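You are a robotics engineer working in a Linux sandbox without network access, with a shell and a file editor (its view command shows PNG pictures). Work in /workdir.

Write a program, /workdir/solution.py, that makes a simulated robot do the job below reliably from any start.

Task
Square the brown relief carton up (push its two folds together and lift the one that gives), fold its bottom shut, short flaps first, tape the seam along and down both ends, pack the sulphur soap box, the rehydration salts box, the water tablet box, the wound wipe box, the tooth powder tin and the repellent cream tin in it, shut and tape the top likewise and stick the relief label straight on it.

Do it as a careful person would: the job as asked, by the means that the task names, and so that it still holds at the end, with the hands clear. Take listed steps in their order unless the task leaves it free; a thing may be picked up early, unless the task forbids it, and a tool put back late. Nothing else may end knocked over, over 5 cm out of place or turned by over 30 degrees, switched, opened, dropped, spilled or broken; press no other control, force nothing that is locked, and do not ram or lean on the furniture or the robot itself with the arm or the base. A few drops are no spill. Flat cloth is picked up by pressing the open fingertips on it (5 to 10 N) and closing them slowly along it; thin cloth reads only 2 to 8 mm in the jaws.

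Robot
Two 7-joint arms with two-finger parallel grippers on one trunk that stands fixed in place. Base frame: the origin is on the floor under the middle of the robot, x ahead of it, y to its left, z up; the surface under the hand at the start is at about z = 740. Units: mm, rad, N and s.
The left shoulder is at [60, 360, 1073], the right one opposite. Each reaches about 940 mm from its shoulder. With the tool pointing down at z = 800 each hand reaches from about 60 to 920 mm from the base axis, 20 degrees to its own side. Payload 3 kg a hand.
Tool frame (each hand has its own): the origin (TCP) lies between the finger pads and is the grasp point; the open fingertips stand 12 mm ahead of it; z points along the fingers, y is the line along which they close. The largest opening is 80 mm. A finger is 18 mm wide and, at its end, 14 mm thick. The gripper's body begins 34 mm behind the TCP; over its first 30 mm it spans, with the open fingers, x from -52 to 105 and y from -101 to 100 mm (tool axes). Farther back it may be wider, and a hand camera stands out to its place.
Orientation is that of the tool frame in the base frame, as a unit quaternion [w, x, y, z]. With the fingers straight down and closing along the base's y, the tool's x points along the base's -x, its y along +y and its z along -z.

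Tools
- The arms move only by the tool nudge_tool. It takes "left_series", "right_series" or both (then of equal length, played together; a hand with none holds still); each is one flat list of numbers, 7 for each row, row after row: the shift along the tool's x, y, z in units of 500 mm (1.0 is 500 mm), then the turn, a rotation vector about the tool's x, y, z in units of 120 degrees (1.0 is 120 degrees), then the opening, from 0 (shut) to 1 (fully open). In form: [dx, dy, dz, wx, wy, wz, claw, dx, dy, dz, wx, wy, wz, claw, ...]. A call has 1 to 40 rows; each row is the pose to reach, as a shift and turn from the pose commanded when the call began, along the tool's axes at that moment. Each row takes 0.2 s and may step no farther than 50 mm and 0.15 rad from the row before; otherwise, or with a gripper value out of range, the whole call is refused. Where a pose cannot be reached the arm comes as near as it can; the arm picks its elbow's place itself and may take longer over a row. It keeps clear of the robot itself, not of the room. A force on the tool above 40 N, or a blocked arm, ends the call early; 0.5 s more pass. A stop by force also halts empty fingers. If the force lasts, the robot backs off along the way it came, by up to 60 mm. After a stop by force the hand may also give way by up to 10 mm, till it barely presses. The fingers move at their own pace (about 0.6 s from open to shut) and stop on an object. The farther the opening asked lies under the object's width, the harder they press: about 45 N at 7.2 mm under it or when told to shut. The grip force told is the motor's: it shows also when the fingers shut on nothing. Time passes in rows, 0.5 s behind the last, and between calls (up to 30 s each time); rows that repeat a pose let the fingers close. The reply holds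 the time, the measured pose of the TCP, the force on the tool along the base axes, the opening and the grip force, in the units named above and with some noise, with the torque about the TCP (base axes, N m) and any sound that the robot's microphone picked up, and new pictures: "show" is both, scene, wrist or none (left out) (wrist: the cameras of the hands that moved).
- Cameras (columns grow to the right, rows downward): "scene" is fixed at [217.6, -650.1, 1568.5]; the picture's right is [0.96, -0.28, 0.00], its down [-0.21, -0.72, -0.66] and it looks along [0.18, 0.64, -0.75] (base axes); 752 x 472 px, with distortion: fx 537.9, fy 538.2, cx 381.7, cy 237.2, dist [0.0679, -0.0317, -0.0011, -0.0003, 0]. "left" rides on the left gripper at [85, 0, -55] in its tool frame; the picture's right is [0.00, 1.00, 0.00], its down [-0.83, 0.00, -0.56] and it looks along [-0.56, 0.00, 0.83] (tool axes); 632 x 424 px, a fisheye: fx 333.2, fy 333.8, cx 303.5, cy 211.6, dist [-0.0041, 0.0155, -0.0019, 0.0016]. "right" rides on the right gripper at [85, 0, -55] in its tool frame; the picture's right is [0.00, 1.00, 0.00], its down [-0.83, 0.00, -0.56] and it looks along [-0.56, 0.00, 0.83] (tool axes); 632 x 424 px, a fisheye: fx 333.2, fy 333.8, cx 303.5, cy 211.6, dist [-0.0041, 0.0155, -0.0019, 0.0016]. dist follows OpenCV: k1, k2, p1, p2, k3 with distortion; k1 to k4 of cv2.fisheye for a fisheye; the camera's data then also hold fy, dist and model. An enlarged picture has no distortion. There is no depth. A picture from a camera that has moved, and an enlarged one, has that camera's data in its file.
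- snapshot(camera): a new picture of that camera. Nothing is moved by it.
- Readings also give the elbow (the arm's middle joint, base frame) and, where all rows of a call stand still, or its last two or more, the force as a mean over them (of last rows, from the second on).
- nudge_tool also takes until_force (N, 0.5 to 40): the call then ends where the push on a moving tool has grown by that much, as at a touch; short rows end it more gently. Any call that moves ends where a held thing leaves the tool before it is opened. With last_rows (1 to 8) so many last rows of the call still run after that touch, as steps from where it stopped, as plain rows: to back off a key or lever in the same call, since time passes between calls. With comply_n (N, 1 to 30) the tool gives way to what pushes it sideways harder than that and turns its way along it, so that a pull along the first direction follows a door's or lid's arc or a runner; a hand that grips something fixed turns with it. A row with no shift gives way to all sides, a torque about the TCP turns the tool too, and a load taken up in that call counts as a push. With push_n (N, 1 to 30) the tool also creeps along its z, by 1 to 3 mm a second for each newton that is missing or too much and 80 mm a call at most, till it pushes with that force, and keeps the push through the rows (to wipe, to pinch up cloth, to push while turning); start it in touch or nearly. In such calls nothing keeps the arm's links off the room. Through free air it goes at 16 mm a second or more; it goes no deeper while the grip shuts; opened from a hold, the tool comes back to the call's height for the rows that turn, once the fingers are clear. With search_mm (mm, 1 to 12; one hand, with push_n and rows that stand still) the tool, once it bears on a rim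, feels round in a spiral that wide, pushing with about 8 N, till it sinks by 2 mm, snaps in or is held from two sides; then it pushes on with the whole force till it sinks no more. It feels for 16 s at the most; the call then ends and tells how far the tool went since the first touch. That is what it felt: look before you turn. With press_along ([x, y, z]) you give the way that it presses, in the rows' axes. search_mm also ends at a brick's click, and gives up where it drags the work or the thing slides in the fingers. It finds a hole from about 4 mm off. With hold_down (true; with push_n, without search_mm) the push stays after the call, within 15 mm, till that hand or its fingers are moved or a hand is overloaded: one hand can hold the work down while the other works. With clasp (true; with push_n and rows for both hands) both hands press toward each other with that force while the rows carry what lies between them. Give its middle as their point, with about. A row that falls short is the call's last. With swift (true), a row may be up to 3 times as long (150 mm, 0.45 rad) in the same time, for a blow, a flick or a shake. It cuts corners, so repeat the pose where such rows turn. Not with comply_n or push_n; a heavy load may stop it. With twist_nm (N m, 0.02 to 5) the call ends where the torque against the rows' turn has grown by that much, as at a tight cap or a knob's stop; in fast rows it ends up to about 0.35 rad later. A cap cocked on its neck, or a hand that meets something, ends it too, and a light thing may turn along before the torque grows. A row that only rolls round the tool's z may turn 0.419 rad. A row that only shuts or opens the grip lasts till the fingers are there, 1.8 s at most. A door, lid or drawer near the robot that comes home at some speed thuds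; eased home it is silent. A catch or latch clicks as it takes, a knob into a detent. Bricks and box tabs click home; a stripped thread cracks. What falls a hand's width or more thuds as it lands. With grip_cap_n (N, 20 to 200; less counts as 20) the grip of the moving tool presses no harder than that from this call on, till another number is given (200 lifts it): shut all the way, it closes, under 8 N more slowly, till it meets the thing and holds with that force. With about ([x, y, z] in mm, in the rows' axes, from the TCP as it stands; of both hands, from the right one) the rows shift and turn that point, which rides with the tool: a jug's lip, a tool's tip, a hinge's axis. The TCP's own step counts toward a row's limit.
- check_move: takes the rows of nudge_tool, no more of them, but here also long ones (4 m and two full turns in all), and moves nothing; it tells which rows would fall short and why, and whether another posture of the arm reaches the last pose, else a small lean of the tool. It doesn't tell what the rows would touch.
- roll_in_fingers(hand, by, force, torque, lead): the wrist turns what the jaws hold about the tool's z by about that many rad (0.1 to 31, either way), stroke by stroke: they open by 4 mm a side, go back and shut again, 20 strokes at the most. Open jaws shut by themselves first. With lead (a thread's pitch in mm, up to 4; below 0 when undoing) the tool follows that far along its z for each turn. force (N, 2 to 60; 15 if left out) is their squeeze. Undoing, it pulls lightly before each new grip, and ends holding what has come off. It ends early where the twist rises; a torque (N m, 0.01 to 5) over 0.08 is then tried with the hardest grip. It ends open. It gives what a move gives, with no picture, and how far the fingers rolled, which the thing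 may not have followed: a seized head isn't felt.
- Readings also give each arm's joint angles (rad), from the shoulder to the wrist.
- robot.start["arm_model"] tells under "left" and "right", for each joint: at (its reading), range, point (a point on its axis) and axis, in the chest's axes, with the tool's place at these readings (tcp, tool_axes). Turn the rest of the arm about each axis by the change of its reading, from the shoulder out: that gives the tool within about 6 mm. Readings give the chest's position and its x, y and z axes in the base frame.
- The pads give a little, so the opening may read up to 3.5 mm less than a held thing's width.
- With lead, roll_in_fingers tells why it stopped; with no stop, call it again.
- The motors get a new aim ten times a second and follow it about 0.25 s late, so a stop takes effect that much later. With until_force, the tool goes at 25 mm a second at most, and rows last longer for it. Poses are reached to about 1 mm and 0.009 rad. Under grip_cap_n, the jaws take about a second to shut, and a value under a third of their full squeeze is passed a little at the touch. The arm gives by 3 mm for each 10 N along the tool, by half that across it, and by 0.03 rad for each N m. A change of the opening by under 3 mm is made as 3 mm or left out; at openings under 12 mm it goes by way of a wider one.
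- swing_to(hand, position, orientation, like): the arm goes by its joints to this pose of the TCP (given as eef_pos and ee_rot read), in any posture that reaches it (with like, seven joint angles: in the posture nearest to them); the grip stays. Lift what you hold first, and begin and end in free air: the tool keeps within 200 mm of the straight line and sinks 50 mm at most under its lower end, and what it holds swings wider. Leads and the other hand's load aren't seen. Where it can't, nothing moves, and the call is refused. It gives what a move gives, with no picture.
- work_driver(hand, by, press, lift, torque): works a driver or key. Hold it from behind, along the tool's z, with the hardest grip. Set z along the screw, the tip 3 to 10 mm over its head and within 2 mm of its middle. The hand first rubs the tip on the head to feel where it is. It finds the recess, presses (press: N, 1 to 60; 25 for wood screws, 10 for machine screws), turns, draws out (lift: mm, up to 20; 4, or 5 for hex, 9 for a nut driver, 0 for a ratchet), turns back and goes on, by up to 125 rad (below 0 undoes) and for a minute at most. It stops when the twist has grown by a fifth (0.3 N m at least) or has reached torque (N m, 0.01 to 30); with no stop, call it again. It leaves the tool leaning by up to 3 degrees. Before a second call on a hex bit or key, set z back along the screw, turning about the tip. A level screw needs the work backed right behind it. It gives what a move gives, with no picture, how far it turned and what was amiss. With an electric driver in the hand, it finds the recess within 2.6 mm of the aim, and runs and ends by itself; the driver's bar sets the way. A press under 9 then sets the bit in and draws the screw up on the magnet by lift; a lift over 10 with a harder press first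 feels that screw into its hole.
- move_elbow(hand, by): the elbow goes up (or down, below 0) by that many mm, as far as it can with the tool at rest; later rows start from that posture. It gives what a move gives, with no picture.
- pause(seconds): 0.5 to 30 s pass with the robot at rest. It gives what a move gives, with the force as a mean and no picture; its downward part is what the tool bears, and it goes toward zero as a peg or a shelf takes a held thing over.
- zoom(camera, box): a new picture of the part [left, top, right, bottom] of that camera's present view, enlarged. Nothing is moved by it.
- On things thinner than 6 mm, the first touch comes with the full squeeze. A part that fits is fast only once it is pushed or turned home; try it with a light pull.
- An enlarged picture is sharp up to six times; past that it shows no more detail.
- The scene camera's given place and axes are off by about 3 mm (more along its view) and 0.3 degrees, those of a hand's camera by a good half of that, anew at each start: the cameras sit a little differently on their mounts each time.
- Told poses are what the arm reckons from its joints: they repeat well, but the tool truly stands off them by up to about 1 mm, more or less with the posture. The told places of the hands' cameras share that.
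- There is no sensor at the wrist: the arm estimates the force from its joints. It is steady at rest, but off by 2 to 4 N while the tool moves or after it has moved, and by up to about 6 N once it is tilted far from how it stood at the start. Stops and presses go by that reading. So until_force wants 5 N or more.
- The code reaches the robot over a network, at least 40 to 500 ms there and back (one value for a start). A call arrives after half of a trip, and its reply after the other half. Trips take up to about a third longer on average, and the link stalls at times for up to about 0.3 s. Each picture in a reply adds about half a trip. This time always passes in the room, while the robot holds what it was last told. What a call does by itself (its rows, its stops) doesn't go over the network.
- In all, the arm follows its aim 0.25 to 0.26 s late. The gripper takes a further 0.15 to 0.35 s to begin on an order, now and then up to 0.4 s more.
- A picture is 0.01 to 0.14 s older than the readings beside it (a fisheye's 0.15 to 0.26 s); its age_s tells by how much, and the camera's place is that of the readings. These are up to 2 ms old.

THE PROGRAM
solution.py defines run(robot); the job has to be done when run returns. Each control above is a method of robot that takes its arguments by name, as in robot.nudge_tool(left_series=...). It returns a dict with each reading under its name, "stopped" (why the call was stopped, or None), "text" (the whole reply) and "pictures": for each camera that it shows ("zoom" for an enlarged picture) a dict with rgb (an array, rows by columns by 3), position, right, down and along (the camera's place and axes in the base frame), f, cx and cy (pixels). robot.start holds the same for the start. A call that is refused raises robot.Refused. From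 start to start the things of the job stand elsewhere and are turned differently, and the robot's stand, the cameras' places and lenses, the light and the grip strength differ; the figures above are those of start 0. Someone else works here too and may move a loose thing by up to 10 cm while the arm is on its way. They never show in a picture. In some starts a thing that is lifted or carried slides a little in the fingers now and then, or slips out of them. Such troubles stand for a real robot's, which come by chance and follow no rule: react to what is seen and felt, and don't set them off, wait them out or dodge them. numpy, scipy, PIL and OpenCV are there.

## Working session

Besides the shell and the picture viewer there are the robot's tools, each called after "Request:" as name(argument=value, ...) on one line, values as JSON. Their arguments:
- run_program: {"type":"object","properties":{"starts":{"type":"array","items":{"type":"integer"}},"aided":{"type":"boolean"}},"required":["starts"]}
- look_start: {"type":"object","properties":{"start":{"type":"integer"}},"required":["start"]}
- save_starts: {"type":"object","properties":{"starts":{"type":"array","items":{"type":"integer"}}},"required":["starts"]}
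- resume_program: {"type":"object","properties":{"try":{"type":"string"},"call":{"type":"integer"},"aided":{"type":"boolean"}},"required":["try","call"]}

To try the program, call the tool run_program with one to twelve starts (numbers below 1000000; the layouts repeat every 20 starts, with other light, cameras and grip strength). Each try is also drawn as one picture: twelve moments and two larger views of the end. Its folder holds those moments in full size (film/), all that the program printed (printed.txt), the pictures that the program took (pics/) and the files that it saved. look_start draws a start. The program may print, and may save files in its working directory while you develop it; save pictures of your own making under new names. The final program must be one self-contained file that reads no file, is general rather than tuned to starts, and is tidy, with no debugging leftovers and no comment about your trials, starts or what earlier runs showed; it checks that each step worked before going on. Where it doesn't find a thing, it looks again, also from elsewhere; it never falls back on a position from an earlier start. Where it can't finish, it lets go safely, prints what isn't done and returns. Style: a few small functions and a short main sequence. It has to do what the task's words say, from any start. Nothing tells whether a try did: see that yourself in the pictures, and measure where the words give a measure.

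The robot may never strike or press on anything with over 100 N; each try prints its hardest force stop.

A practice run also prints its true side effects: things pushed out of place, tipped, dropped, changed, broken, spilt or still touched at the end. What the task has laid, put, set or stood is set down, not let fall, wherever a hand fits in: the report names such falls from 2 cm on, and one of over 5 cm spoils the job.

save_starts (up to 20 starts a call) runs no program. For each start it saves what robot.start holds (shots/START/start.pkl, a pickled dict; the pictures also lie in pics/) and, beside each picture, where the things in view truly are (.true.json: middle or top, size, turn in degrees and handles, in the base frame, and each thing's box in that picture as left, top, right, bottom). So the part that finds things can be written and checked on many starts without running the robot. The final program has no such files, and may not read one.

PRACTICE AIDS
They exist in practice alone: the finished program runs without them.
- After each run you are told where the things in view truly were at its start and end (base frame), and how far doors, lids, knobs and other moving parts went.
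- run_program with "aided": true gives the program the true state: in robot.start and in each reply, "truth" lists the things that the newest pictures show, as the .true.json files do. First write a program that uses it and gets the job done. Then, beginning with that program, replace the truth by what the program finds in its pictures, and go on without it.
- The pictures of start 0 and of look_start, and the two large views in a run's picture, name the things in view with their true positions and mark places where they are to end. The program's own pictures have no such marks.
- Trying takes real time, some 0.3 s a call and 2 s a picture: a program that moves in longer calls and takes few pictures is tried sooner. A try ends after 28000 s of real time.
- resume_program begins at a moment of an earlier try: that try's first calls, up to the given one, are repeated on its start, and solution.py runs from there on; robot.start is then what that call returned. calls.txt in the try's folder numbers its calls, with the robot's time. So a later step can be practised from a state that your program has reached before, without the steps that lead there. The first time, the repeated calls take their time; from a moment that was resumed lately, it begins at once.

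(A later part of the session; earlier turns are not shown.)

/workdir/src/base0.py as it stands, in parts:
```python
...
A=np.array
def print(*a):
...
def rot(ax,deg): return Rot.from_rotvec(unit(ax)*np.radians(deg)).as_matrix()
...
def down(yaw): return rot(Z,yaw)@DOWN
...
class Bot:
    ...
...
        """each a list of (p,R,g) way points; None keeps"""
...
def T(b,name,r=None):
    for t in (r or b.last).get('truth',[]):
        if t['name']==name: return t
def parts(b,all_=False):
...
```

View /workdir/v/m.png

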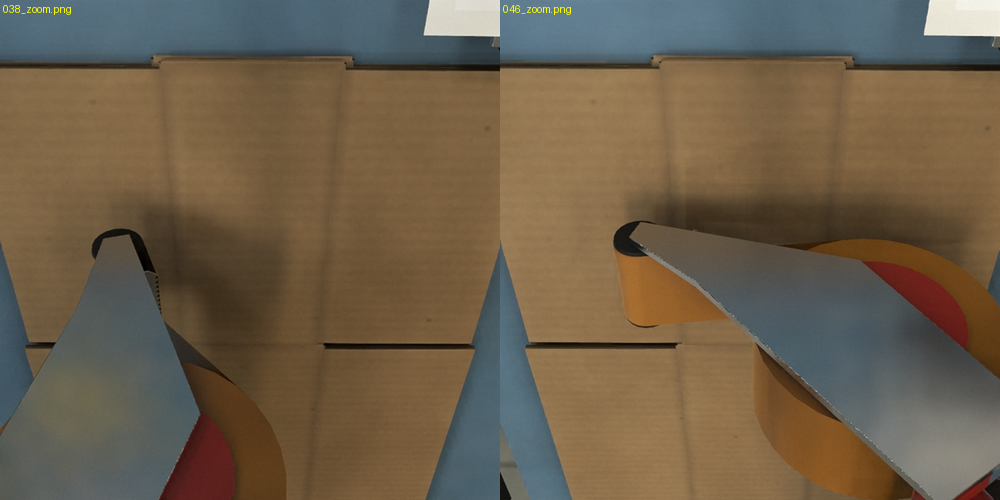

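```bash
cd /workdir; ls; ls src runs; cat src/base0.py; cat src/sq.py; cat src/gun.py; cat src/e1.py; cat L.sh; cat mont.py; cat devlib.py
```

```text
L.sh
devlib.py
mont.py
pics
runs
shots
solution.py
src
start0
v
runs:
002_start3
003_start3
004_start3
005_start3
006_start4
007_start0
007_start1
007_start2
007_start3
007_start4
007_start5
007_start6
007_start7
007_start8
007_start9
008_start8
009_start8
010_start8
011_start8
012_start3
013_start3
014_start3

src:
base0.py
e1.py
gun.py
sq.py
import numpy as np, cv2, json
from scipy.spatial.transform import Rotation as Rot
from PIL import Image
A=np.array
def print(*a):
    with open('log.txt','a') as f: f.write(' '.join(str(x) for x in a)+'\n')
def unit(v): v=A(v,float); return v/np.linalg.norm(v)
def quat2R(q): return Rot.from_quat([q[1],q[2],q[3],q[0]]).as_matrix()
def R2quat(R): q=Rot.from_matrix(R).as_quat(); return [float(q[3]),float(q[0]),float(q[1]),float(q[2])]
def rot(ax,deg): return Rot.from_rotvec(unit(ax)*np.radians(deg)).as_matrix()
def frame(z,y):
    z=unit(z); y=A(y,float); y=unit(y-z*(y@z)); return np.column_stack([np.cross(y,z),y,z])
X,Y,Z=np.eye(3)
DOWN=frame(-Z,Y)
def down(yaw): return rot(Z,yaw)@DOWN
class Halt(Exception): pass
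class Bot:
    def __init__(s,robot):
        s.r=robot; s.last=robot.start; s.cmd={}; s.grip={}
        for h in('left','right'):
            s.cmd[h]=s.pose(h); s.grip[h]=min(80,s.last[h+'_grip_width'])
            if s.last[h+'_grip_force']>5: s.grip[h]=0
    def pose(s,h): return A(s.last[h+'_eef_pos'],float),quat2R(s.last[h+'_ee_rot'])
    def force(s,h): return A(s.last[h+'_force'])
    def move(s,left=None,right=None,step=40,turn=.12,show='none',soft=False,**kw):
        """each a list of (p,R,g) way points; None keeps"""
        W={h:w for h,w in(('left',left),('right',right)) if w is not None}
        W={h:([w] if isinstance(w,tuple) else w) for h,w in W.items()}
        n=max(len(w) for w in W.values())
        cur={h:(*s.cmd[h],s.grip[h]) for h in W}; rows={h:[] for h in W}
        for i in range(n):
            nxt={}
            for h in W:
                w=W[h][min(i,len(W[h])-1)]; w=tuple(w)+(None,)*(3-len(w))
                nxt[h]=tuple(c if v is None else (A(v,float) if k<2 else v) for k,(c,v) in enumerate(zip(cur[h],w)))
            m=1
            for h in W:
                m=max(m,int(np.ceil(np.linalg.norm(nxt[h][0]-cur[h][0])/step-1e-6)),int(np.ceil(Rot.from_matrix(cur[h][1].T@nxt[h][1]).magnitude()/turn-1e-6)))
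            for h in W:
                rv=Rot.from_matrix(cur[h][1].T@nxt[h][1]).as_rotvec()
                for j in range(1,m+1):
                    t=j/m
                    rows[h].append((cur[h][0]+(nxt[h][0]-cur[h][0])*t,cur[h][1]@Rot.from_rotvec(rv*t).as_matrix(),nxt[h][2]))
            cur=nxt
        N=len(next(iter(rows.values()))); k=0
        while k<N:
            args={}; e=min(N,k+40)
            for h in W:
                p0,R0=s.cmd[h]; ser=[]
                for j in range(k,e):
                    if Rot.from_matrix(R0.T@rows[h][j][1]).magnitude()>2.0: e=j;break
            for h in W:
                p0,R0=s.cmd[h]; ser=[]
                for p,R,g in rows[h][k:e]:
                    ser+=list(R0.T@(p-p0)/500)+list(Rot.from_matrix(R0.T@R).as_rotvec()/np.radians(120))+[g/80]
                args[h+'_series']=[float(x) for x in ser]
            s.last=s.r.nudge_tool(show=show if e==N else 'none',**args,**kw)
            st=s.last['stopped']
            for h in W:
                p,R,g=rows[h][e-1]; s.grip[h]=g
                mp,mR=s.pose(h)
                err=np.linalg.norm(mp-p); er=Rot.from_matrix(mR.T@R).magnitude()
                s.cmd[h]=(mp,mR) if st or err>12 or er>.1 or 'push_n' in kw or 'comply_n' in kw else (p,R)
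                print(f"[{s.last['time']:.0f}] {h[0]} {mp.round().astype(int).tolist()} e{(mp-p).round().astype(int).tolist()} {er:.2f} F{s.force(h).round().astype(int).tolist()}"+(f" w{s.last[h+'_grip_width']} g{s.last[h+'_grip_force']}" if s.last[h+'_grip_force']>2 else ''),(st or '')[8:80])
            extra=[l for l in s.last['text'].split('\n') if not l.startswith(('left_','right_','time','chest','left joints','right joints','stops so far','stopped in'))]
            if extra: print('   TEXT',extra)
            if st and not any(x in kw for x in('until_force','twist_nm')) and not soft: raise Halt(st)
            if st: return st
            k=e
    def snap(s,c):
        r=s.r.snapshot(camera=c); return r
CAMP=A([85,0,-55.]); CAMA=A([-.5617,0,.8273])
def look(target,dirn,dist,right):
    """tool pose for camera looking along dirn at the target; picture right along right"""
    a=unit(dirn); r=A(right,float); r=unit(r-a*(r@a)); d=np.cross(a,r)
    Cb=np.column_stack([r,d,a]); Ct=np.column_stack([Y,np.cross(CAMA,Y),CAMA])
    R=Cb@Ct.T
    return A(target,float)-a*dist-R@CAMP,R
def project(pic,P):
    P=np.atleast_2d(A(P,float))-pic['position']
    c=np.stack([P@pic['right'],P@pic['down'],P@pic['along']],-1)
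    f=pic['f'];fy=pic.get('fy',f);d=pic.get('dist')
    if pic.get('model')=='fisheye':
        r=np.hypot(c[...,0],c[...,1])+1e-9; t=np.arctan2(r,c[...,2]); t2=t*t
        k=t*(1+t2*(d[0]+t2*(d[1]+t2*(d[2]+t2*d[3]))))/r
        x,y=c[...,0]*k,c[...,1]*k
    else:
        x,y=c[...,0]/c[...,2],c[...,1]/c[...,2]
        if d is not None:
            r2=x*x+y*y;k=1+r2*(d[0]+r2*(d[1]+r2*d[4]))
            x,y=x*k+2*d[2]*x*y+d[3]*(r2+2*x*x),y*k+d[2]*(r2+2*y*y)+2*d[3]*x*y
    return np.stack([f*x+pic['cx'],fy*y+pic['cy']],-1)
def zoomat(b,cam,P,half=70):
    pic=b.r.snapshot(camera=cam)['pictures'][cam] if cam not in b.last['pictures'] else b.last['pictures'][cam]
    u,v=project(pic,P)[0]; H,W=pic['rgb'].shape[:2]
    u=np.clip(u,half,W-half);v=np.clip(v,half,H-half)
    return b.r.zoom(camera=cam,box=[int(u-half),int(v-half),int(u+half),int(v+half)])['pictures']['zoom']
def T(b,name,r=None):
    for t in (r or b.last).get('truth',[]):
        if t['name']==name: return t
def parts(b,all_=False):
    out=[]
    for t in b.last.get('truth',[]):
        n=t['name']
        if n=='brown relief carton': out.append(f"C {t['centre']} yaw {t['yaw']} tilt {t['tilt']}")
        elif 'now' in t: out.append(f"{''.join(w[0] if w!='back' else 'k' for w in n[20:].split())} {t['now']:.0f}")
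        elif ('gun' in n or 'label'==n[-5:] or 'tape' in n) and all_: out.append(f"{n} {t.get('centre')} {t.get('yaw')} {t.get('tilt')} {t.get('size')}")
    print('   T',' | '.join(sorted(out)))

def run(robot):
    b=Bot(robot)
    try: main(b)
    except Halt as e:
        print('HALT',e); r=robot.snapshot(camera='scene')
def see(b,cam='scene',all_=False):
    b.last={**b.last,**b.r.snapshot(camera=cam)}; parts(b,all_)
def sq(b):
    b.move(right=([403,-330,900],down(-90),80),left=([353,-60,960],down(-90),45))
    b.move(right=([403,-330,780],None))
    b.move(right=([403,-330,755],None),step=3,until_force=6)
    p=b.cmd['right'][0]+[0,0,-2]
    b.move(right=[(p,None)]*3+[(p+[-55,-10,0],None)],step=10)
    b.move(right=(p+[-50,0,130],None),show='scene'); parts(b)
    c=T(b,'brown relief carton'); Rc=rot(Z,c['yaw']+90); o=A([*c['centre'][:2],740])
    P=lambda u,v,z:o+Rc@A([u,v,z])
    RL=Rc@down(-90); RR=Rc@down(-90)
    b.move(left=(P(0,125,160),RL,45),right=(P(0,-315,160),RR,45))
    b.move(left=(P(0,125,30),RL),right=(P(0,-315,30),RR))
    b.move(left=(P(0,125,13),RL),right=(P(0,-315,13.5),RR),step=10)
    b.move(left=(P(0,112,13),RL),right=(P(0,-303,13.5),RR),step=3)
    def arc(t,c): 
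        t=np.radians(t); return (P(0,-110-190*np.cos(t)-9+c,13.5+190*(np.sin(t)-.035)),RR)
    b.move(left=(P(0,111,13),RL),right=[arc(t,8) for t in (4,6,8,10)])
    b.move(left=(P(0,117,13),RL),right=[arc(t,c) for t,c in ((13,7),(16,6),(20,4),(25,2),(30,1))])
    b.move(left=(P(0,119,13),RL),right=[arc(t,0) for t in range(35,51,5)],show='scene'); parts(b)
    return P,Rc
sd=lambda a:np.sin(np.radians(a)); cd=lambda a:np.cos(np.radians(a))
ROLLER=A([139,-52,30.])
def pickgun(b,g,ga=-45,phi=0,flip=False):
    Rg=rot(Z,g['yaw']); o=A([*g['centre'][:2],740])
    gp=A([ga,-19.5,30.]); Rt=rot(Y,-phi)@down(180 if flip else 0)
    p=o+Rg@gp; R=Rg@Rt
    b.move(right=[(p+[0,0,150],R,60),(p+[0,0,50],R)])
    b.move(right=(p,R),step=15)
    b.move(right=[(p,R,0)]*5)
    b.move(right=(p+[0,0,40],R),step=10,show='both'); parts(b,True)
    return gp,Rt
def gunpose(grip,roller,Rg):
    gp,Rt=grip
    return A(roller,float)+Rg@(gp-ROLLER),Rg@Rt
def RG(psi):
    a=A([sd(psi),0,-cd(psi)]); r=A([cd(psi),0,sd(psi)]); return np.column_stack([a,r,np.cross(a,r)])
def main(b):
    grip=(A([-45,-19.5,30.]),rot(Y,-18)@DOWN)
    b.move(left=look([400,-70,750],[0,-1,-1.2],380,X))
    def stroke(psi,x0,x1,y,zs):
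        b.move(right=gunpose(grip,[x0,y,790],RG(psi)))
        b.move(right=gunpose(grip,[x0,y,750],RG(psi)),step=3,until_force=6)
        z=b.cmd['right'][0][2]-gunpose(grip,[0,0,0],RG(psi))[0][2]; print('z',z)
        b.move(right=[gunpose(grip,[x0,y,z-4],RG(psi))]*5)
        b.move(right=gunpose(grip,[x1,y,z-4],RG(psi)),step=5,show='scene'); parts(b,True)
        b.move(right=gunpose(grip,[x1,y,z+30],RG(psi)),step=6,show='scene'); parts(b,True)
        b.last['pictures']={}
        zoomat(b,'left',[400,y,770],110)
    stroke(20,420,340,-70,0)
    stroke(-35,430,350,-70,0)
#!/bin/bash
d=$(ls -d /workdir/runs/* | tail -1); echo $d; cat $d/log.txt | cut -c1-${1:-260}
import sys,numpy as np
from PIL import Image,ImageDraw
def mont(files,out,cols=2,w=None):
    ims=[Image.open(f).convert('RGB') for f in files]
    if w: ims=[i.resize((w,int(i.height*w/i.width)),Image.LANCZOS) for i in ims]
    W=max(i.width for i in ims);H=max(i.height for i in ims)
    rows=(len(ims)+cols-1)//cols
    M=Image.new('RGB',(W*cols,H*rows))
    for k,(i,f) in enumerate(zip(ims,files)):
        d=ImageDraw.Draw(i); d.text((3,3),f.split('/')[-1],fill=(255,255,0))
        M.paste(i,(k%cols*W,k//cols*H))
    M.save(out)
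if __name__=='__main__':
    import os
    if os.path.exists('/workdir/v/m.png'): os.remove('/workdir/v/m.png')
    a=sys.argv[1:]; cols=int(a[0]); w=int(a[1]); mont(a[2:],'/workdir/v/m.png',cols,w or None)
import numpy as np, json, cv2, sys, glob
from PIL import Image
exec(open('/workdir/src/base0.py').read().split('def run(')[0].replace("def print(*a):","def _p(*a):"))
def loadpic(f):
    f=f.replace('.png','')
    d=json.load(open(f+'.json')); d={k:(np.array(v) if isinstance(v,list) else v) for k,v in d.items()}
    d['rgb']=np.array(Image.open(f+'.png').convert('RGB')); return d
def ortho(pic,o,ex,ey,nx,ny):
    g=np.stack(np.meshgrid(np.arange(nx),np.arange(ny)),-1).astype(float)
    P=A(o)+g[...,:1]*A(ex)+g[...,1:]*A(ey)
    uv=project(pic,P.reshape(-1,3)).reshape(ny,nx,2).astype(np.float32)
    return cv2.remap(pic['rgb'],uv[...,0],uv[...,1],cv2.INTER_LINEAR)
def ray(pic,u,v):
    x=(u-pic['cx'])/pic['f']; y=(v-pic['cy'])/pic.get('fy',pic['f'])
    if pic.get('model')=='fisheye':
        d=pic['dist']; td=np.hypot(x,y)+1e-9; t=td
        for _ in range(8): t=td/(1+t*t*(d[0]+t*t*(d[1]+t*t*(d[2]+t*t*d[3]))))
        c=A([x/td*np.sin(t),y/td*np.sin(t),np.cos(t)])
    elif 'dist' in pic:
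        q=cv2.undistortPoints(A([[[x,y]]]),np.eye(3),pic['dist'])[0,0]; c=unit([*q,1])
    else: c=unit([x,y,1])
    return c[0]*pic['right']+c[1]*pic['down']+c[2]*pic['along']
def onz(pic,u,v,z):
    d=ray(pic,u,v); return pic['position']+d*(z-pic['position'][2])/d[2]
def tri(obs):
    M=np.zeros((3,3));r=np.zeros(3)
    for pic,u,v in obs:
        d=ray(pic,u,v); Q=np.eye(3)-np.outer(d,d); M+=Q; r+=Q@pic['position']
    return np.linalg.solve(M,r)
```

View /workdir/start0/pics/000_scene.png

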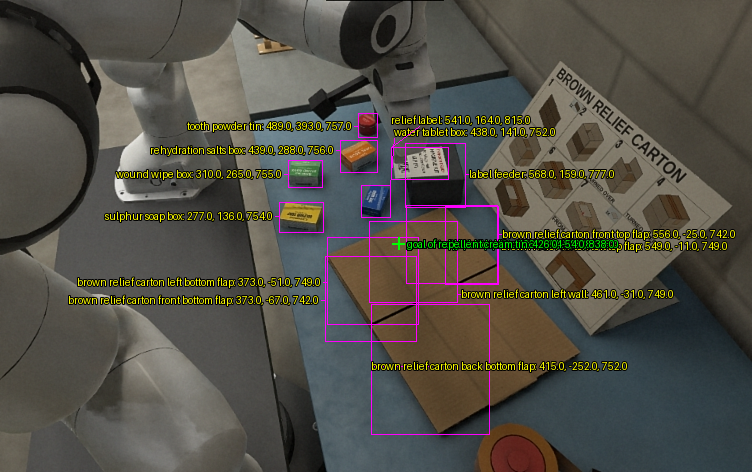

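```bash
cd /workdir; python3 - <<'E'
import pickle,json,glob
s=pickle.load(open('shots/3/start.pkl','rb'))
print(s.keys())
print(json.dumps(s['arm_model'])[:2500])
for f in glob.glob('shots/3/pics/*scene*.true.json'):
    d=json.load(open(f))
    for t in (d if isinstance(d,list) else d.get('things',d)): print({k:v for k,v in t.items() if k!='box'})
E
ls runs/014_start3; cat runs/014_start3/printed.txt | head -50
```

```text
dict_keys(['stopped', 'text', 'time', 'left_eef_pos', 'left_ee_rot', 'left_force', 'left_torque', 'left_grip_width', 'left_grip_force', 'left_joint angles', 'left_elbow', 'right_eef_pos', 'right_ee_rot', 'right_force', 'right_torque', 'right_grip_width', 'right_grip_force', 'right_joint angles', 'right_elbow', 'chest position', 'chest axes', 'pictures', 'arm_model'])
{"left": {"at": [0.06981, -0.50597, 0.05306, 2.69322, 0.03124, 0.95382, 0.09774], "range": [[-2.86234, 2.86234], [-1.72788, 1.72788], [-2.86234, 2.86234], [0.10472, 3.03687], [-2.86234, 2.86234], [-0.57596, 3.12414], [-3.64774, 2.07694]], "point": [[60.0, 360.0, 0.0], [60.0, 360.0, 0.0], [-92.8, 370.7, 276.4], [-21.2, 361.3, 316.3], [337.8, 323.4, 161.5], [337.8, 323.4, 161.5], [425.3, 314.8, 54.5]], "axis": [[0.0, 0.0, -1.0], [0.0698, 0.9976, 0.0], [0.4834, -0.0338, -0.8747], [0.116, 0.9929, 0.0257], [-0.8118, 0.0798, 0.5785], [0.098, 0.9952, 0.0002], [-0.0002, -0.0002, 1.0]], "slides": [false, false, false, false, false, false, false], "tcp": [425.4, 314.8, -45.5], "tool_axes": [[-1.0, 0.0005, -0.0002], [0.0005, 1.0, 0.0002], [0.0002, 0.0002, -1.0]]}, "right": {"at": [0.25587, 0.27419, 0.09756, 1.87675, -0.03491, 0.99205, 0.36477], "range": [[-2.86234, 2.86234], [-1.72788, 1.72788], [-2.86234, 2.86234], [0.10472, 3.03687], [-2.86234, 2.86234], [-0.57596, 3.12414], [-3.64774, 2.07694]],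 "point": [[60.0, -360.0, 0.0], [60.0, -360.0, 0.0], [142.8, -338.4, 304.2], [217.2, -310.6, 282.0], [560.3, -181.5, 141.0], [560.3, -181.5, 141.0], [642.5, -150.1, 34.0]], "axis": [[0.0, 0.0, 1.0], [-0.253, 0.9675, 0.0], [0.2619, 0.0685, 0.9627], [-0.3424, 0.9392, 0.0264], [0.7814, 0.3003, -0.547], [-0.3605, 0.9328, -0.0029], [0.0011, -0.0027, -1.0]], "slides": [false, false, false, false, false, false, false], "tcp": [642.6, -150.4, -66.0], "tool_axes": [[-1.0, -0.004, -0.0011], [-0.004, 1.0, -0.0027], [0.0011, -0.0027, -1.0]]}}
{'name': 'brown relief carton', 'centre': [403.0, -85.0, 742.0], 'size': [220.0, 91.0, 4.0], 'yaw': -90.0, 'tilt': 0, 'foot_top_z': [740.0, 743.0]}
{'name': 'sulphur soap box', 'centre': [290.0, 134.0, 754.0], 'size': [78.0, 48.0, 28.0], 'yaw': 53.0, 'tilt': 0, 'foot_top_z': [740.0, 768.0]}
{'name': 'brown relief carton inside', 'top': [363.0, -85.0, 838.0], 'size': [208.0, 178.0], 'yaw': -90.0}
{'name': 'rehydration salts box', 'centre': [424.0, 316.0, 756.0], 'size': [72.0, 48.0, 32.0], 'yaw': 82.0, 'tilt': 0, 'foot_top_z': [740.0, 772.0]}
{'name': 'water tablet box', 'centre': [286.0, 251.0, 752.0], 'size': [70.0, 42.0, 24.0], 'yaw': -121.0, 'tilt': 0, 'foot_top_z': [740.0, 764.0]}
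{'name': 'wound wipe box', 'centre': [397.0, 193.0, 755.0], 'size': [66.0, 50.0, 30.0], 'yaw': 33.0, 'tilt': 0, 'foot_top_z': [740.0, 770.0]}
{'name': 'tooth powder tin', 'centre': [543.0, 265.0, 757.0], 'size': [46.0, 46.0, 34.0], 'yaw': -21.0, 'tilt': 0, 'foot_top_z': [740.0, 774.0]}
{'name': 'repellent cream tin', 'centre': [629.0, 251.0, 754.0], 'size': [50.0, 50.0, 28.0], 'yaw': -128.0, 'tilt': 0, 'foot_top_z': [740.0, 768.0]}
{'name': 'relief label', 'centre': [516.0, 116.0, 815.0], 'size': [91.0, 110.0, 0.0], 'yaw': -90.0, 'tilt': 0, 'foot_top_z': [814.0, 816.0]}
{'name': 'carton leaflet', 'centre': [757.0, -180.0, 873.0], 'size': [420.0, 193.0, 265.0], 'yaw': -90.0, 'tilt': 0, 'foot_top_z': [740.0, 1005.0]}
{'name': 'brown relief carton left top flap', 'centre': [493.0, -70.0, 749.0], 'handles': [[533.0, -70.0, 749.0]], 'moves': 'turns', 'axis': [0.0, 1.0, -0.03], 'pivot': [445.0, -70.0, 749.0], 'now': 0.0, 'shut_open': [90.0, 0.0]}
{'name': 'brown relief carton front top flap', 'centre': [497.0, -85.0, 742.0], 'handles': [[537.0, -85.0, 742.0]], 'moves': 'turns', 'axis': [0.0, -1.0, 0.0], 'pivot': [449.0, -85.0, 742.0], 'now': 0.0, 'shut_open': [90.0, 0.0]}
{'name': 'brown relief carton back top flap', 'centre': [497.0, -275.0, 752.0], 'handles': [[537.0, -275.0, 752.0]], 'moves': 'turns', 'axis': [0.0, 1.0, 0.0], 'pivot': [449.0, -275.0, 752.0], 'now': 0.0, 'shut_open': [90.0, 0.0]}
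{'name': 'label feeder', 'centre': [544.0, 116.0, 777.0], 'size': [120.0, 118.0, 75.0], 'yaw': -90.0, 'tilt': 0, 'foot_top_z': [740.0, 815.0]}
{'name': 'brown relief carton left wall', 'centre': [403.0, -70.0, 749.0], 'moves': 'turns', 'axis': [-1.0, 0.0, 0.0], 'pivot': [403.0, -165.0, 751.0], 'now': 2.0, 'shut_open': [90.0, 0.0]}
{'name': 'brown relief carton back wall', 'centre': [403.0, -275.0, 752.0], 'moves': 'turns', 'axis': [-1.0, 0.0, 0.0], 'pivot': [403.0, -385.0, 750.0], 'now': 178.0, 'shut_open': [90.0, 0.0]}
calls.txt
film
film.png
log.txt
pics
printed.txt
solution.py
```

```bash
cd /workdir; ls runs/014_start3/pics runs/013_start3/pics runs/012_start3/pics runs/005_start3/pics runs/004_start3/pics| grep -v json; ls v; cat runs/014_start3/log.txt | cut -c1-220
```

```text
runs/004_start3/pics:
000_left.png
000_right.png
000_scene.png
004_left.png
004_right.png
004_scene.png
006_scene.png
007_scene.png
008_right.png
008_scene.png
009_right.png
009_scene.png

runs/005_start3/pics:
000_left.png
000_right.png
000_scene.png
004_left.png
004_right.png
004_scene.png
006_scene.png
007_scene.png
008_right.png
008_scene.png
009_right.png
009_scene.png

runs/012_start3/pics:
000_left.png
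000_right.png
000_scene.png
005_right.png
005_scene.png
007_left.png
007_right.png
007_scene.png
014_scene.png
015_scene.png
016_scene.png
017_scene.png
018_scene.png
022_left.png
023_scene.png

runs/013_start3/pics:
000_left.png
000_right.png
000_scene.png
005_right.png
005_scene.png
008_scene.png
009_scene.png
010_left.png
010_right.png
010_scene.png
017_scene.png
018_scene.png
019_scene.png
020_scene.png
021_scene.png
023_left.png
024_zoom.png

runs/014_start3/pics:
029_left.png
035_scene.png
036_scene.png
037_left.png
038_zoom.png
043_scene.png
044_scene.png
045_left.png
046_zoom.png
m.png
m1.png
sc0.png
sc12.png
sc16.png
sc4.png
sc8.png
[44] l [400, 84, 994] e[0, 0, -2] 0.02 F[0, -2, -1] 
[46] r [388, -70, 974] e[0, 0, 0] 0.00 F[4, 0, -4] w21.8 g23.4 
[48] r [388, -70, 951] e[0, 0, 17] 0.00 F[3, 2, -2] w21.8 g23.7 in row 11 (right hand): the force on the tool changed by as much as was 
z 766.8809031173087
[50] r [388, -70, 951] e[0, 0, 4] 0.00 F[2, 3, 6] w21.8 g23.8 
[54] r [309, -70, 950] e[1, 0, 3] 0.02 F[5, 3, 8] w22.1 g24.1 
   T C [403.0, -86.0, 742.0] yaw -90.0 tilt 0 | fbf 0 | ftf 0 | lbf 0 | ltf 0 | lw 2 | red tape gun [342.0, -70.0, 913.0] 0.0 90 [307.0, 125.0, 58.0] | relief label [516.0, 116.0, 815.0] -90.0 0 [91.0, 110.0, 0.0]
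[55] r [308, -70, 980] e[0, 0, -1] 0.00 F[4, 2, -5] w22.1 g23.5 
   T C [403.0, -86.0, 742.0] yaw -90.0 tilt 0 | fbf 0 | ftf 0 | lbf 0 | ltf 0 | lw 2 | red tape gun [340.0, -70.0, 943.0] 0.0 90 [307.0, 125.0, 58.0] | relief label [516.0, 116.0, 815.0] -90.0 0 [91.0, 110.0, 0.0]
[58] r [562, -71, 921] e[0, -1, -1] 0.01 F[3, 2, -3] w22.1 g24.1 
[61] r [562, -70, 895] e[0, 0, 13] 0.02 F[3, 3, -2] w22.1 g23.9 in row 12 (right hand): the force on the tool changed by as much as was 
z 762.6172580322345
[62] r [562, -70, 891] e[0, 0, 0] 0.00 F[4, 3, 4] w22.4 g24.2 
[66] r [482, -70, 890] e[0, 0, -1] 0.00 F[4, 3, 2] w22.8 g24.4 
   T C [403.0, -86.0, 742.0] yaw -90.0 tilt 0 | fbf 0 | ftf 0 | lbf 0 | ltf 0 | lw 2 | red tape gun [468.0, -71.0, 843.0] -179.0 89 [307.0, 125.0, 58.0] | relief label [516.0, 116.0, 815.0] -90.0 0 [91.0, 110.0, 0.0]
[68] r [481, -70, 922] e[-1, 0, -2] 0.02 F[5, 4, -5] w21.8 g23.9 
   T C [403.0, -86.0, 742.0] yaw -90.0 tilt 0 | fbf 0 | ftf 0 | lbf 0 | ltf 0 | lw 2 | red tape gun [470.0, -71.0, 874.0] -179.0 90 [307.0, 125.0, 58.0] | relief label [516.0, 116.0, 815.0] -90.0 0 [91.0, 110.0, 0.0]
```

```bash
cd /workdir; python3 mont.py 2 760 runs/013_start3/pics/024_zoom.png runs/014_start3/pics/038_zoom.png runs/014_start3/pics/046_zoom.png runs/013_start3/pics/023_left.png; ls runs/006_start4/pics | grep -v json
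```

```text
000_left.png
000_right.png
000_scene.png
005_scene.png
006_scene.png
007_scene.png
008_scene.png
009_scene.png
010_scene.png
011_scene.png
012_scene.png
013_scene.png
014_scene.png
015_scene.png
016_scene.png
017_scene.png
```

View /workdir/v/m.png

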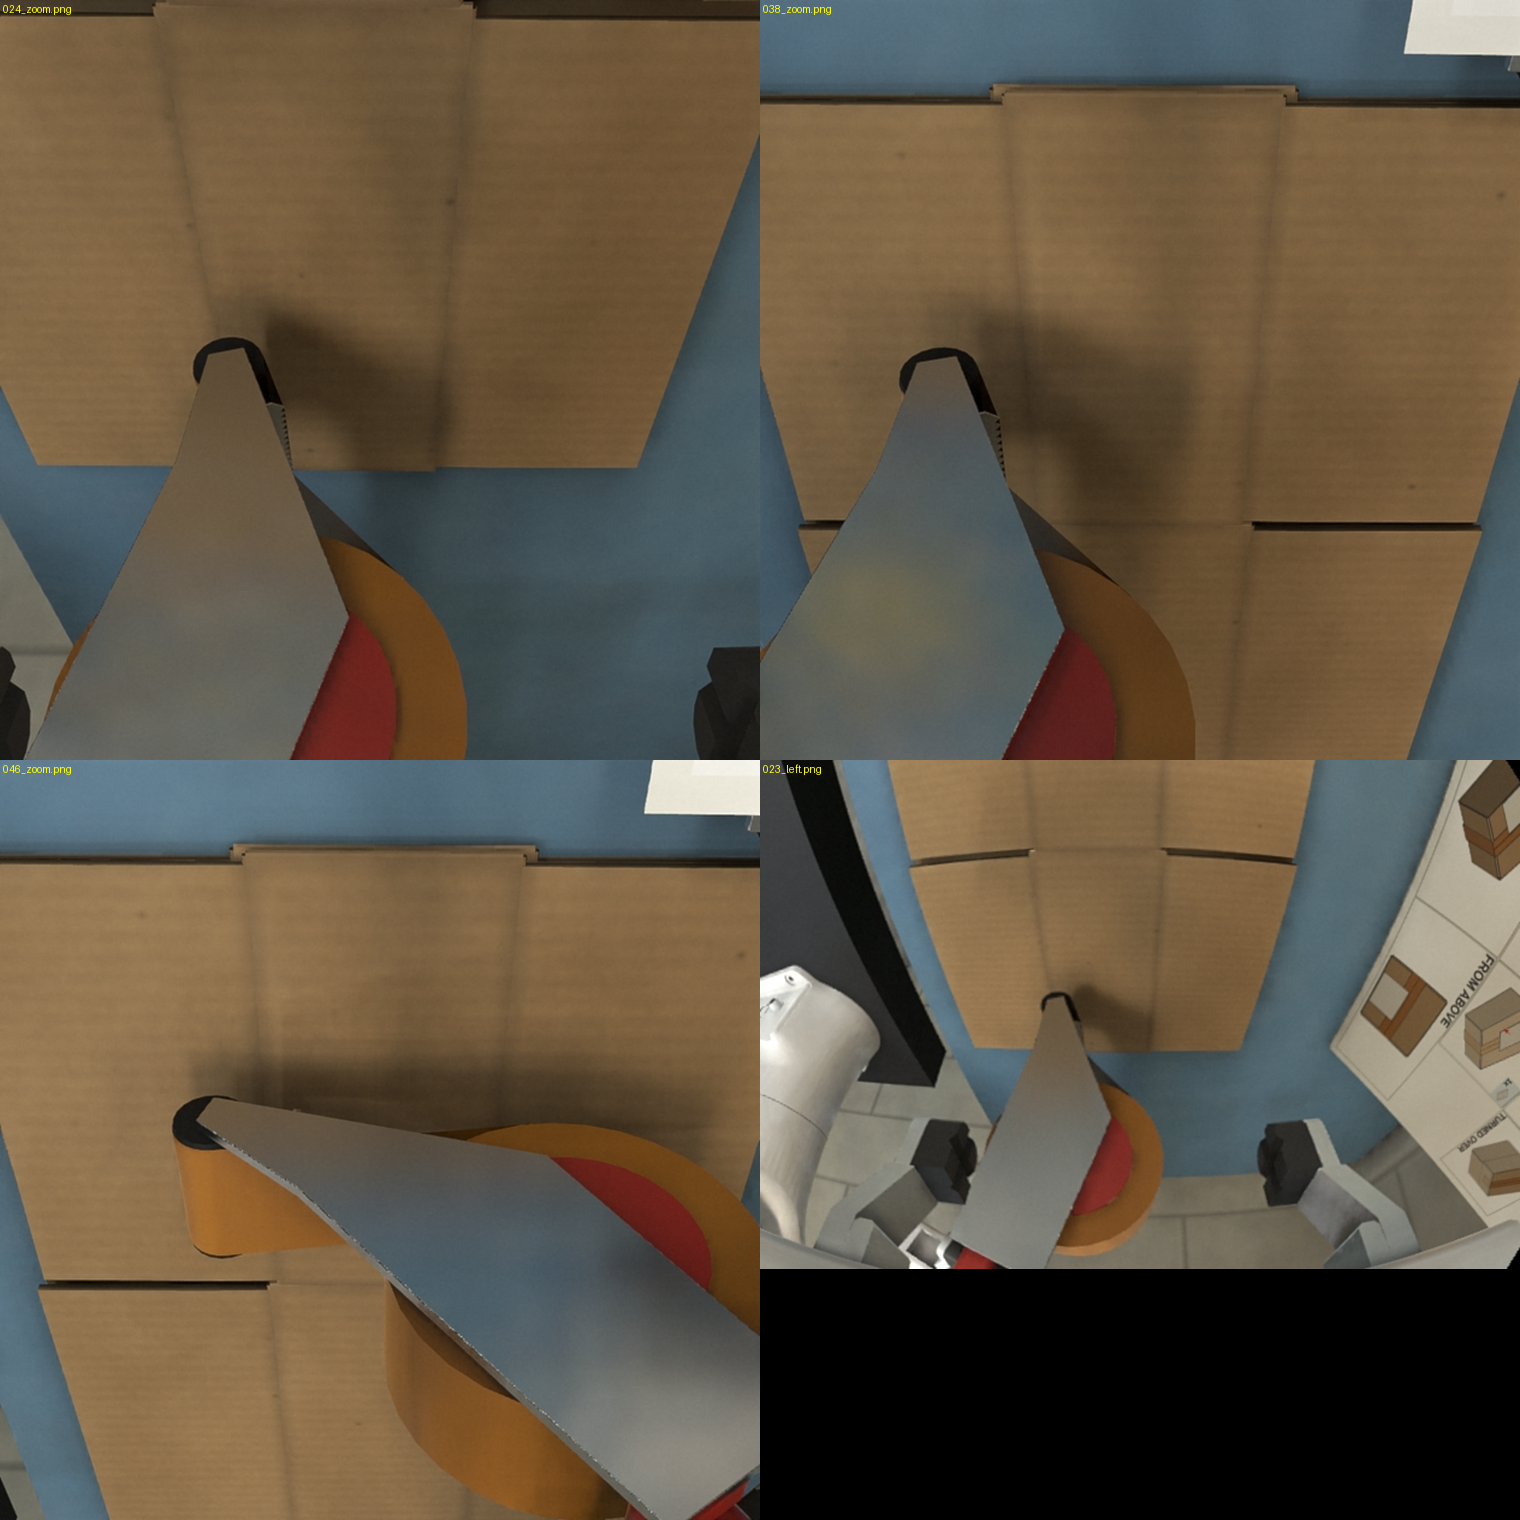

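```bash
cd /workdir; cat > src/e1.py <<'E'
sd=lambda a:np.sin(np.radians(a)); cd=lambda a:np.cos(np.radians(a))
def main(b):
    b.move(right=([403,-330,900],down(90),80),left=([353,-60,960],down(-90),45))
    b.move(right=([403,-330,780],None))
    b.move(right=([403,-330,755],None),step=3,until_force=6)
    p=b.cmd['right'][0]+[0,0,-2]
    b.move(right=[(p,None)]*3+[(p+[-55,-10,0],None)],step=10)
    b.move(right=(p+[-50,0,130],None),show='scene'); parts(b)
    c=T(b,'brown relief carton'); Rc=rot(Z,c['yaw']+90); o=A([*c['centre'][:2],740])
    P=lambda u,v,z:o+Rc@A([u,v,z])
    RL=Rc@down(-90); RR=Rc@down(90)
    b.move(left=(P(0,125,160),RL,45),right=(P(0,-315,160),RR,45))
    b.move(left=(P(0,125,30),RL),right=(P(0,-315,30),RR))
    b.move(left=(P(0,125,13),RL),right=(P(0,-315,13.5),RR),step=10)
    b.move(left=(P(0,112,13),RL),right=(P(0,-303,13.5),RR),step=3)
    def arc(t,c,be=0,d=0,s=0,h=7):
        return (P(0,s-110-(190-d)*cd(t)-9*cd(be)+c,h+(190-d)*sd(t)+9*sd(be)),Rc@rot(X,-be)@down(90))
    def lf(v,al=0,z=1):
        R=Rc@rot(X,-al)@down(-90)
        return (P(0,v,z+9*sd(al))-R@A([-9,0,12]),R)
    b.move(left=(P(0,111,13),RL),right=[arc(t,8) for t in (4,6,8,10)])
    b.move(left=(P(0,117,13),RL),right=[arc(t,c) for t,c in ((13,7),(16,6),(20,4),(25,2),(30,1))])
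    b.move(left=(P(0,119,13),RL),right=[arc(t,0) for t in range(35,51,5)],show='scene'); parts(b)
    K=[(52,8,5,-10),(55,16,10,-25),(58,24,15,-45),(62,30,20,-65),(66,35,22,-80),(70,35,22,-95)]
    b.move(left=[lf(110+s,al,2) for t,be,al,s in K],right=[arc(t,0,be,0,s,h=4) for t,be,al,s in K],step=12,show='scene'); parts(b)
    s=-95
    b.move(right=[arc(70,0,35,3,s,h=3)]*3,show='scene'); parts(b)
    b.move(left=[lf(130+s,22,2)],right=[arc(t,0,35,3,s,h=3) for t in (72,74,76,78)],show='scene'); parts(b)
    b.move(left=[lf(220+s,22,60),(P(0,330,250),RL)],show='scene'); parts(b)
    for T1 in (100,125,145):
        T0={100:80,125:104,145:129}[T1]
        b.move(right=[arc(t,0,35,3,s,h=3) for t in range(T0,T1+1,4)],show='scene'); parts(b)
    b.move(right=[arc(t,0,35,-3,s,h=3) for t in range(140,70,-5)],show='scene'); parts(b)
    b.move(right=(P(0,-400,260),RR),show='scene'); parts(b)
E
cat src/base0.py src/e1.py > solution.py
```

```text
(no output)
```

Request:
run_program(starts=[8], aided=true)

```text
start 8: the program ran to its end; ended at 29 s after 14 calls; force stops 1, the hardest at 40 N; side effects: relief carton right is still touched; relief carton left is still touched; picture: runs/015_start8/film.png
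truly, at the start (base frame, mm): brown relief carton middle [403.0, -235.0, 742.0], turned -90.0 degrees; sulphur soap box middle [279.0, -74.0, 754.0], turned 87.0 degrees; brown relief carton inside top [363.0, -235.0, 838.0], turned -90.0 degrees; rehydration salts box middle [400.0, 62.0, 756.0], turned -102.0 degrees; water tablet box middle [271.0, 114.0, 752.0], turned 140.0 degrees; wound wipe box middle [604.0, 161.0, 755.0], turned -171.0 degrees; tooth powder tin middle [418.0, 173.0, 757.0], turned -168.0 degrees; repellent cream tin middle [504.0, 170.0, 754.0], turned 111.0 degrees; relief label middle [516.0, -34.0, 815.0], turned -90.0 degrees; carton leaflet middle [757.0, -330.0, 873.0], turned -90.0 degrees; label feeder middle [544.0, -34.0, 777.0], turned -90.0 degrees; brown relief carton back top flap middle [497.0, -425.0, 752.0], turned to 0.0 degrees (shut 90.0, open 0.0); brown relief carton left top flap middle [493.0, -220.0, 749.0], turned to 0.0 degrees (shut 90.0, open 0.0); brown relief carton right top flap middle [493.0, -440.0, 745.0], turned to -0.0 degrees (shut 90.0, open 0.0); brown relief carton front top flap middle [497.0, -235.0, 742.0], turned to 0.0 degrees (shut 90.0, open 0.0); brown relief carton back wall middle [403.0, -425.0, 752.0], turned to 178.0 degrees (shut 90.0, open 0.0)
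truly, at the end (base frame, mm): brown relief carton middle [356.0, -285.0, 743.0], turned -91.0 degrees; sulphur soap box middle [279.0, -74.0, 754.0], turned 87.0 degrees; brown relief carton inside top [317.0, -285.0, 839.0], turned -91.0 degrees; rehydration salts box middle [400.0, 62.0, 756.0], turned -102.0 degrees; water tablet box middle [271.0, 114.0, 752.0], turned 140.0 degrees; wound wipe box middle [604.0, 161.0, 755.0], turned -171.0 degrees; tooth powder tin middle [418.0, 173.0, 757.0], turned -168.0 degrees; repellent cream tin middle [504.0, 170.0, 754.0], turned 111.0 degrees; relief label middle [516.0, -34.0, 815.0], turned -90.0 degrees; brown relief carton left wall middle [358.0, -224.0, 826.0], turned to 57.9 degrees (shut 90.0, open 0.0); brown relief carton right wall middle [353.0, -448.0, 823.0], turned to 57.9 degrees (shut 90.0, open 0.0); brown relief carton back wall middle [355.0, -387.0, 907.0], turned to 122.1 degrees (shut 90.0, open 0.0); brown relief carton left top flap middle [447.0, -226.0, 826.0], turned to 0.0 degrees (shut 90.0, open 0.0); brown relief carton left bottom flap middle [268.0, -223.0, 827.0], turned to 0.0 degrees (shut 90.0, open 0.0); brown relief carton right top flap middle [443.0, -449.0, 823.0], turned to -0.0 degrees (shut 90.0, open 0.0); brown relief carton right bottom flap middle [263.0, -446.0, 823.0], turned to 0.0 degrees (shut 90.0, open 0.0)
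truly, parts that move: brown relief carton back top flap turns from 90 (shut) to 0 (open) degrees: 0 at the start, 0 to 0 on the way, 0 at the end; brown relief carton left top flap turns from 90 (shut) to 0 (open) degrees: 0 at the start, 0 to 0 on the way, 0 at the end; brown relief carton right top flap turns from 90 (shut) to 0 (open) degrees: -0 at the start, -0 to -0 on the way, -0 at the end; brown relief carton front top flap turns from 90 (shut) to 0 (open) degrees: 0 at the start, 0 to 0 on the way, 0 at the end; brown relief carton back wall turns from 90 (shut) to 0 (open) degrees: 178 at the start, 121.9 to 178 on the way, 122.1 at the end; brown relief carton left wall turns from 90 (shut) to 0 (open) degrees: 2 at the start, 2 to 58.1 on the way, 57.9 at the end; brown relief carton right wall turns from 90 (shut) to 0 (open) degrees: 2 at the start, 2 to 58.1 on the way, 57.9 at the end; brown relief carton back bottom flap turns from 90 (shut) to 0 (open) degrees: 0 at the start, 0 to 0.3 on the way, 0.3 at the end
```

```bash
cd /workdir; ./L.sh 170 | tail -n +20; d=$(ls -d runs/* | tail -1); python3 mont.py 3 500 $(ls $d/pics/*scene.png | tail -9)
```

```text
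[24] r [353, -529, 842] e[0, -1, 0] 0.01 F[1, -8, 1] 
[26] l [362, -125, 754] e[2, 1, 1] 0.00 F[1, 5, 0] 
[26] r [354, -488, 893] e[0, -2, 1] 0.01 F[1, -6, 0] 
   T C [357.0, -246.0, 742.0] yaw -91.0 tilt 0 | kw 129 | lbf 0 | ltf 0 | lw 51 | rbf 0 | rtf -0 | rw 51
[28] l [361, -162, 754] e[2, 55, 1] 0.15 F[0, 2, 2] in row 7 (left hand): the force on the tool passed its limit at 40 N (th
[28] r [354, -507, 909] e[0, 16, -19] 0.22 F[2, -3, 0] in row 7 (left hand): the force on the tool passed its limit at 40 N (th
HALT stopped in row 7 (left hand): the force on the tool passed its limit at 40 N (the readings are from after the stop); the commanded pose is now the measured one
```

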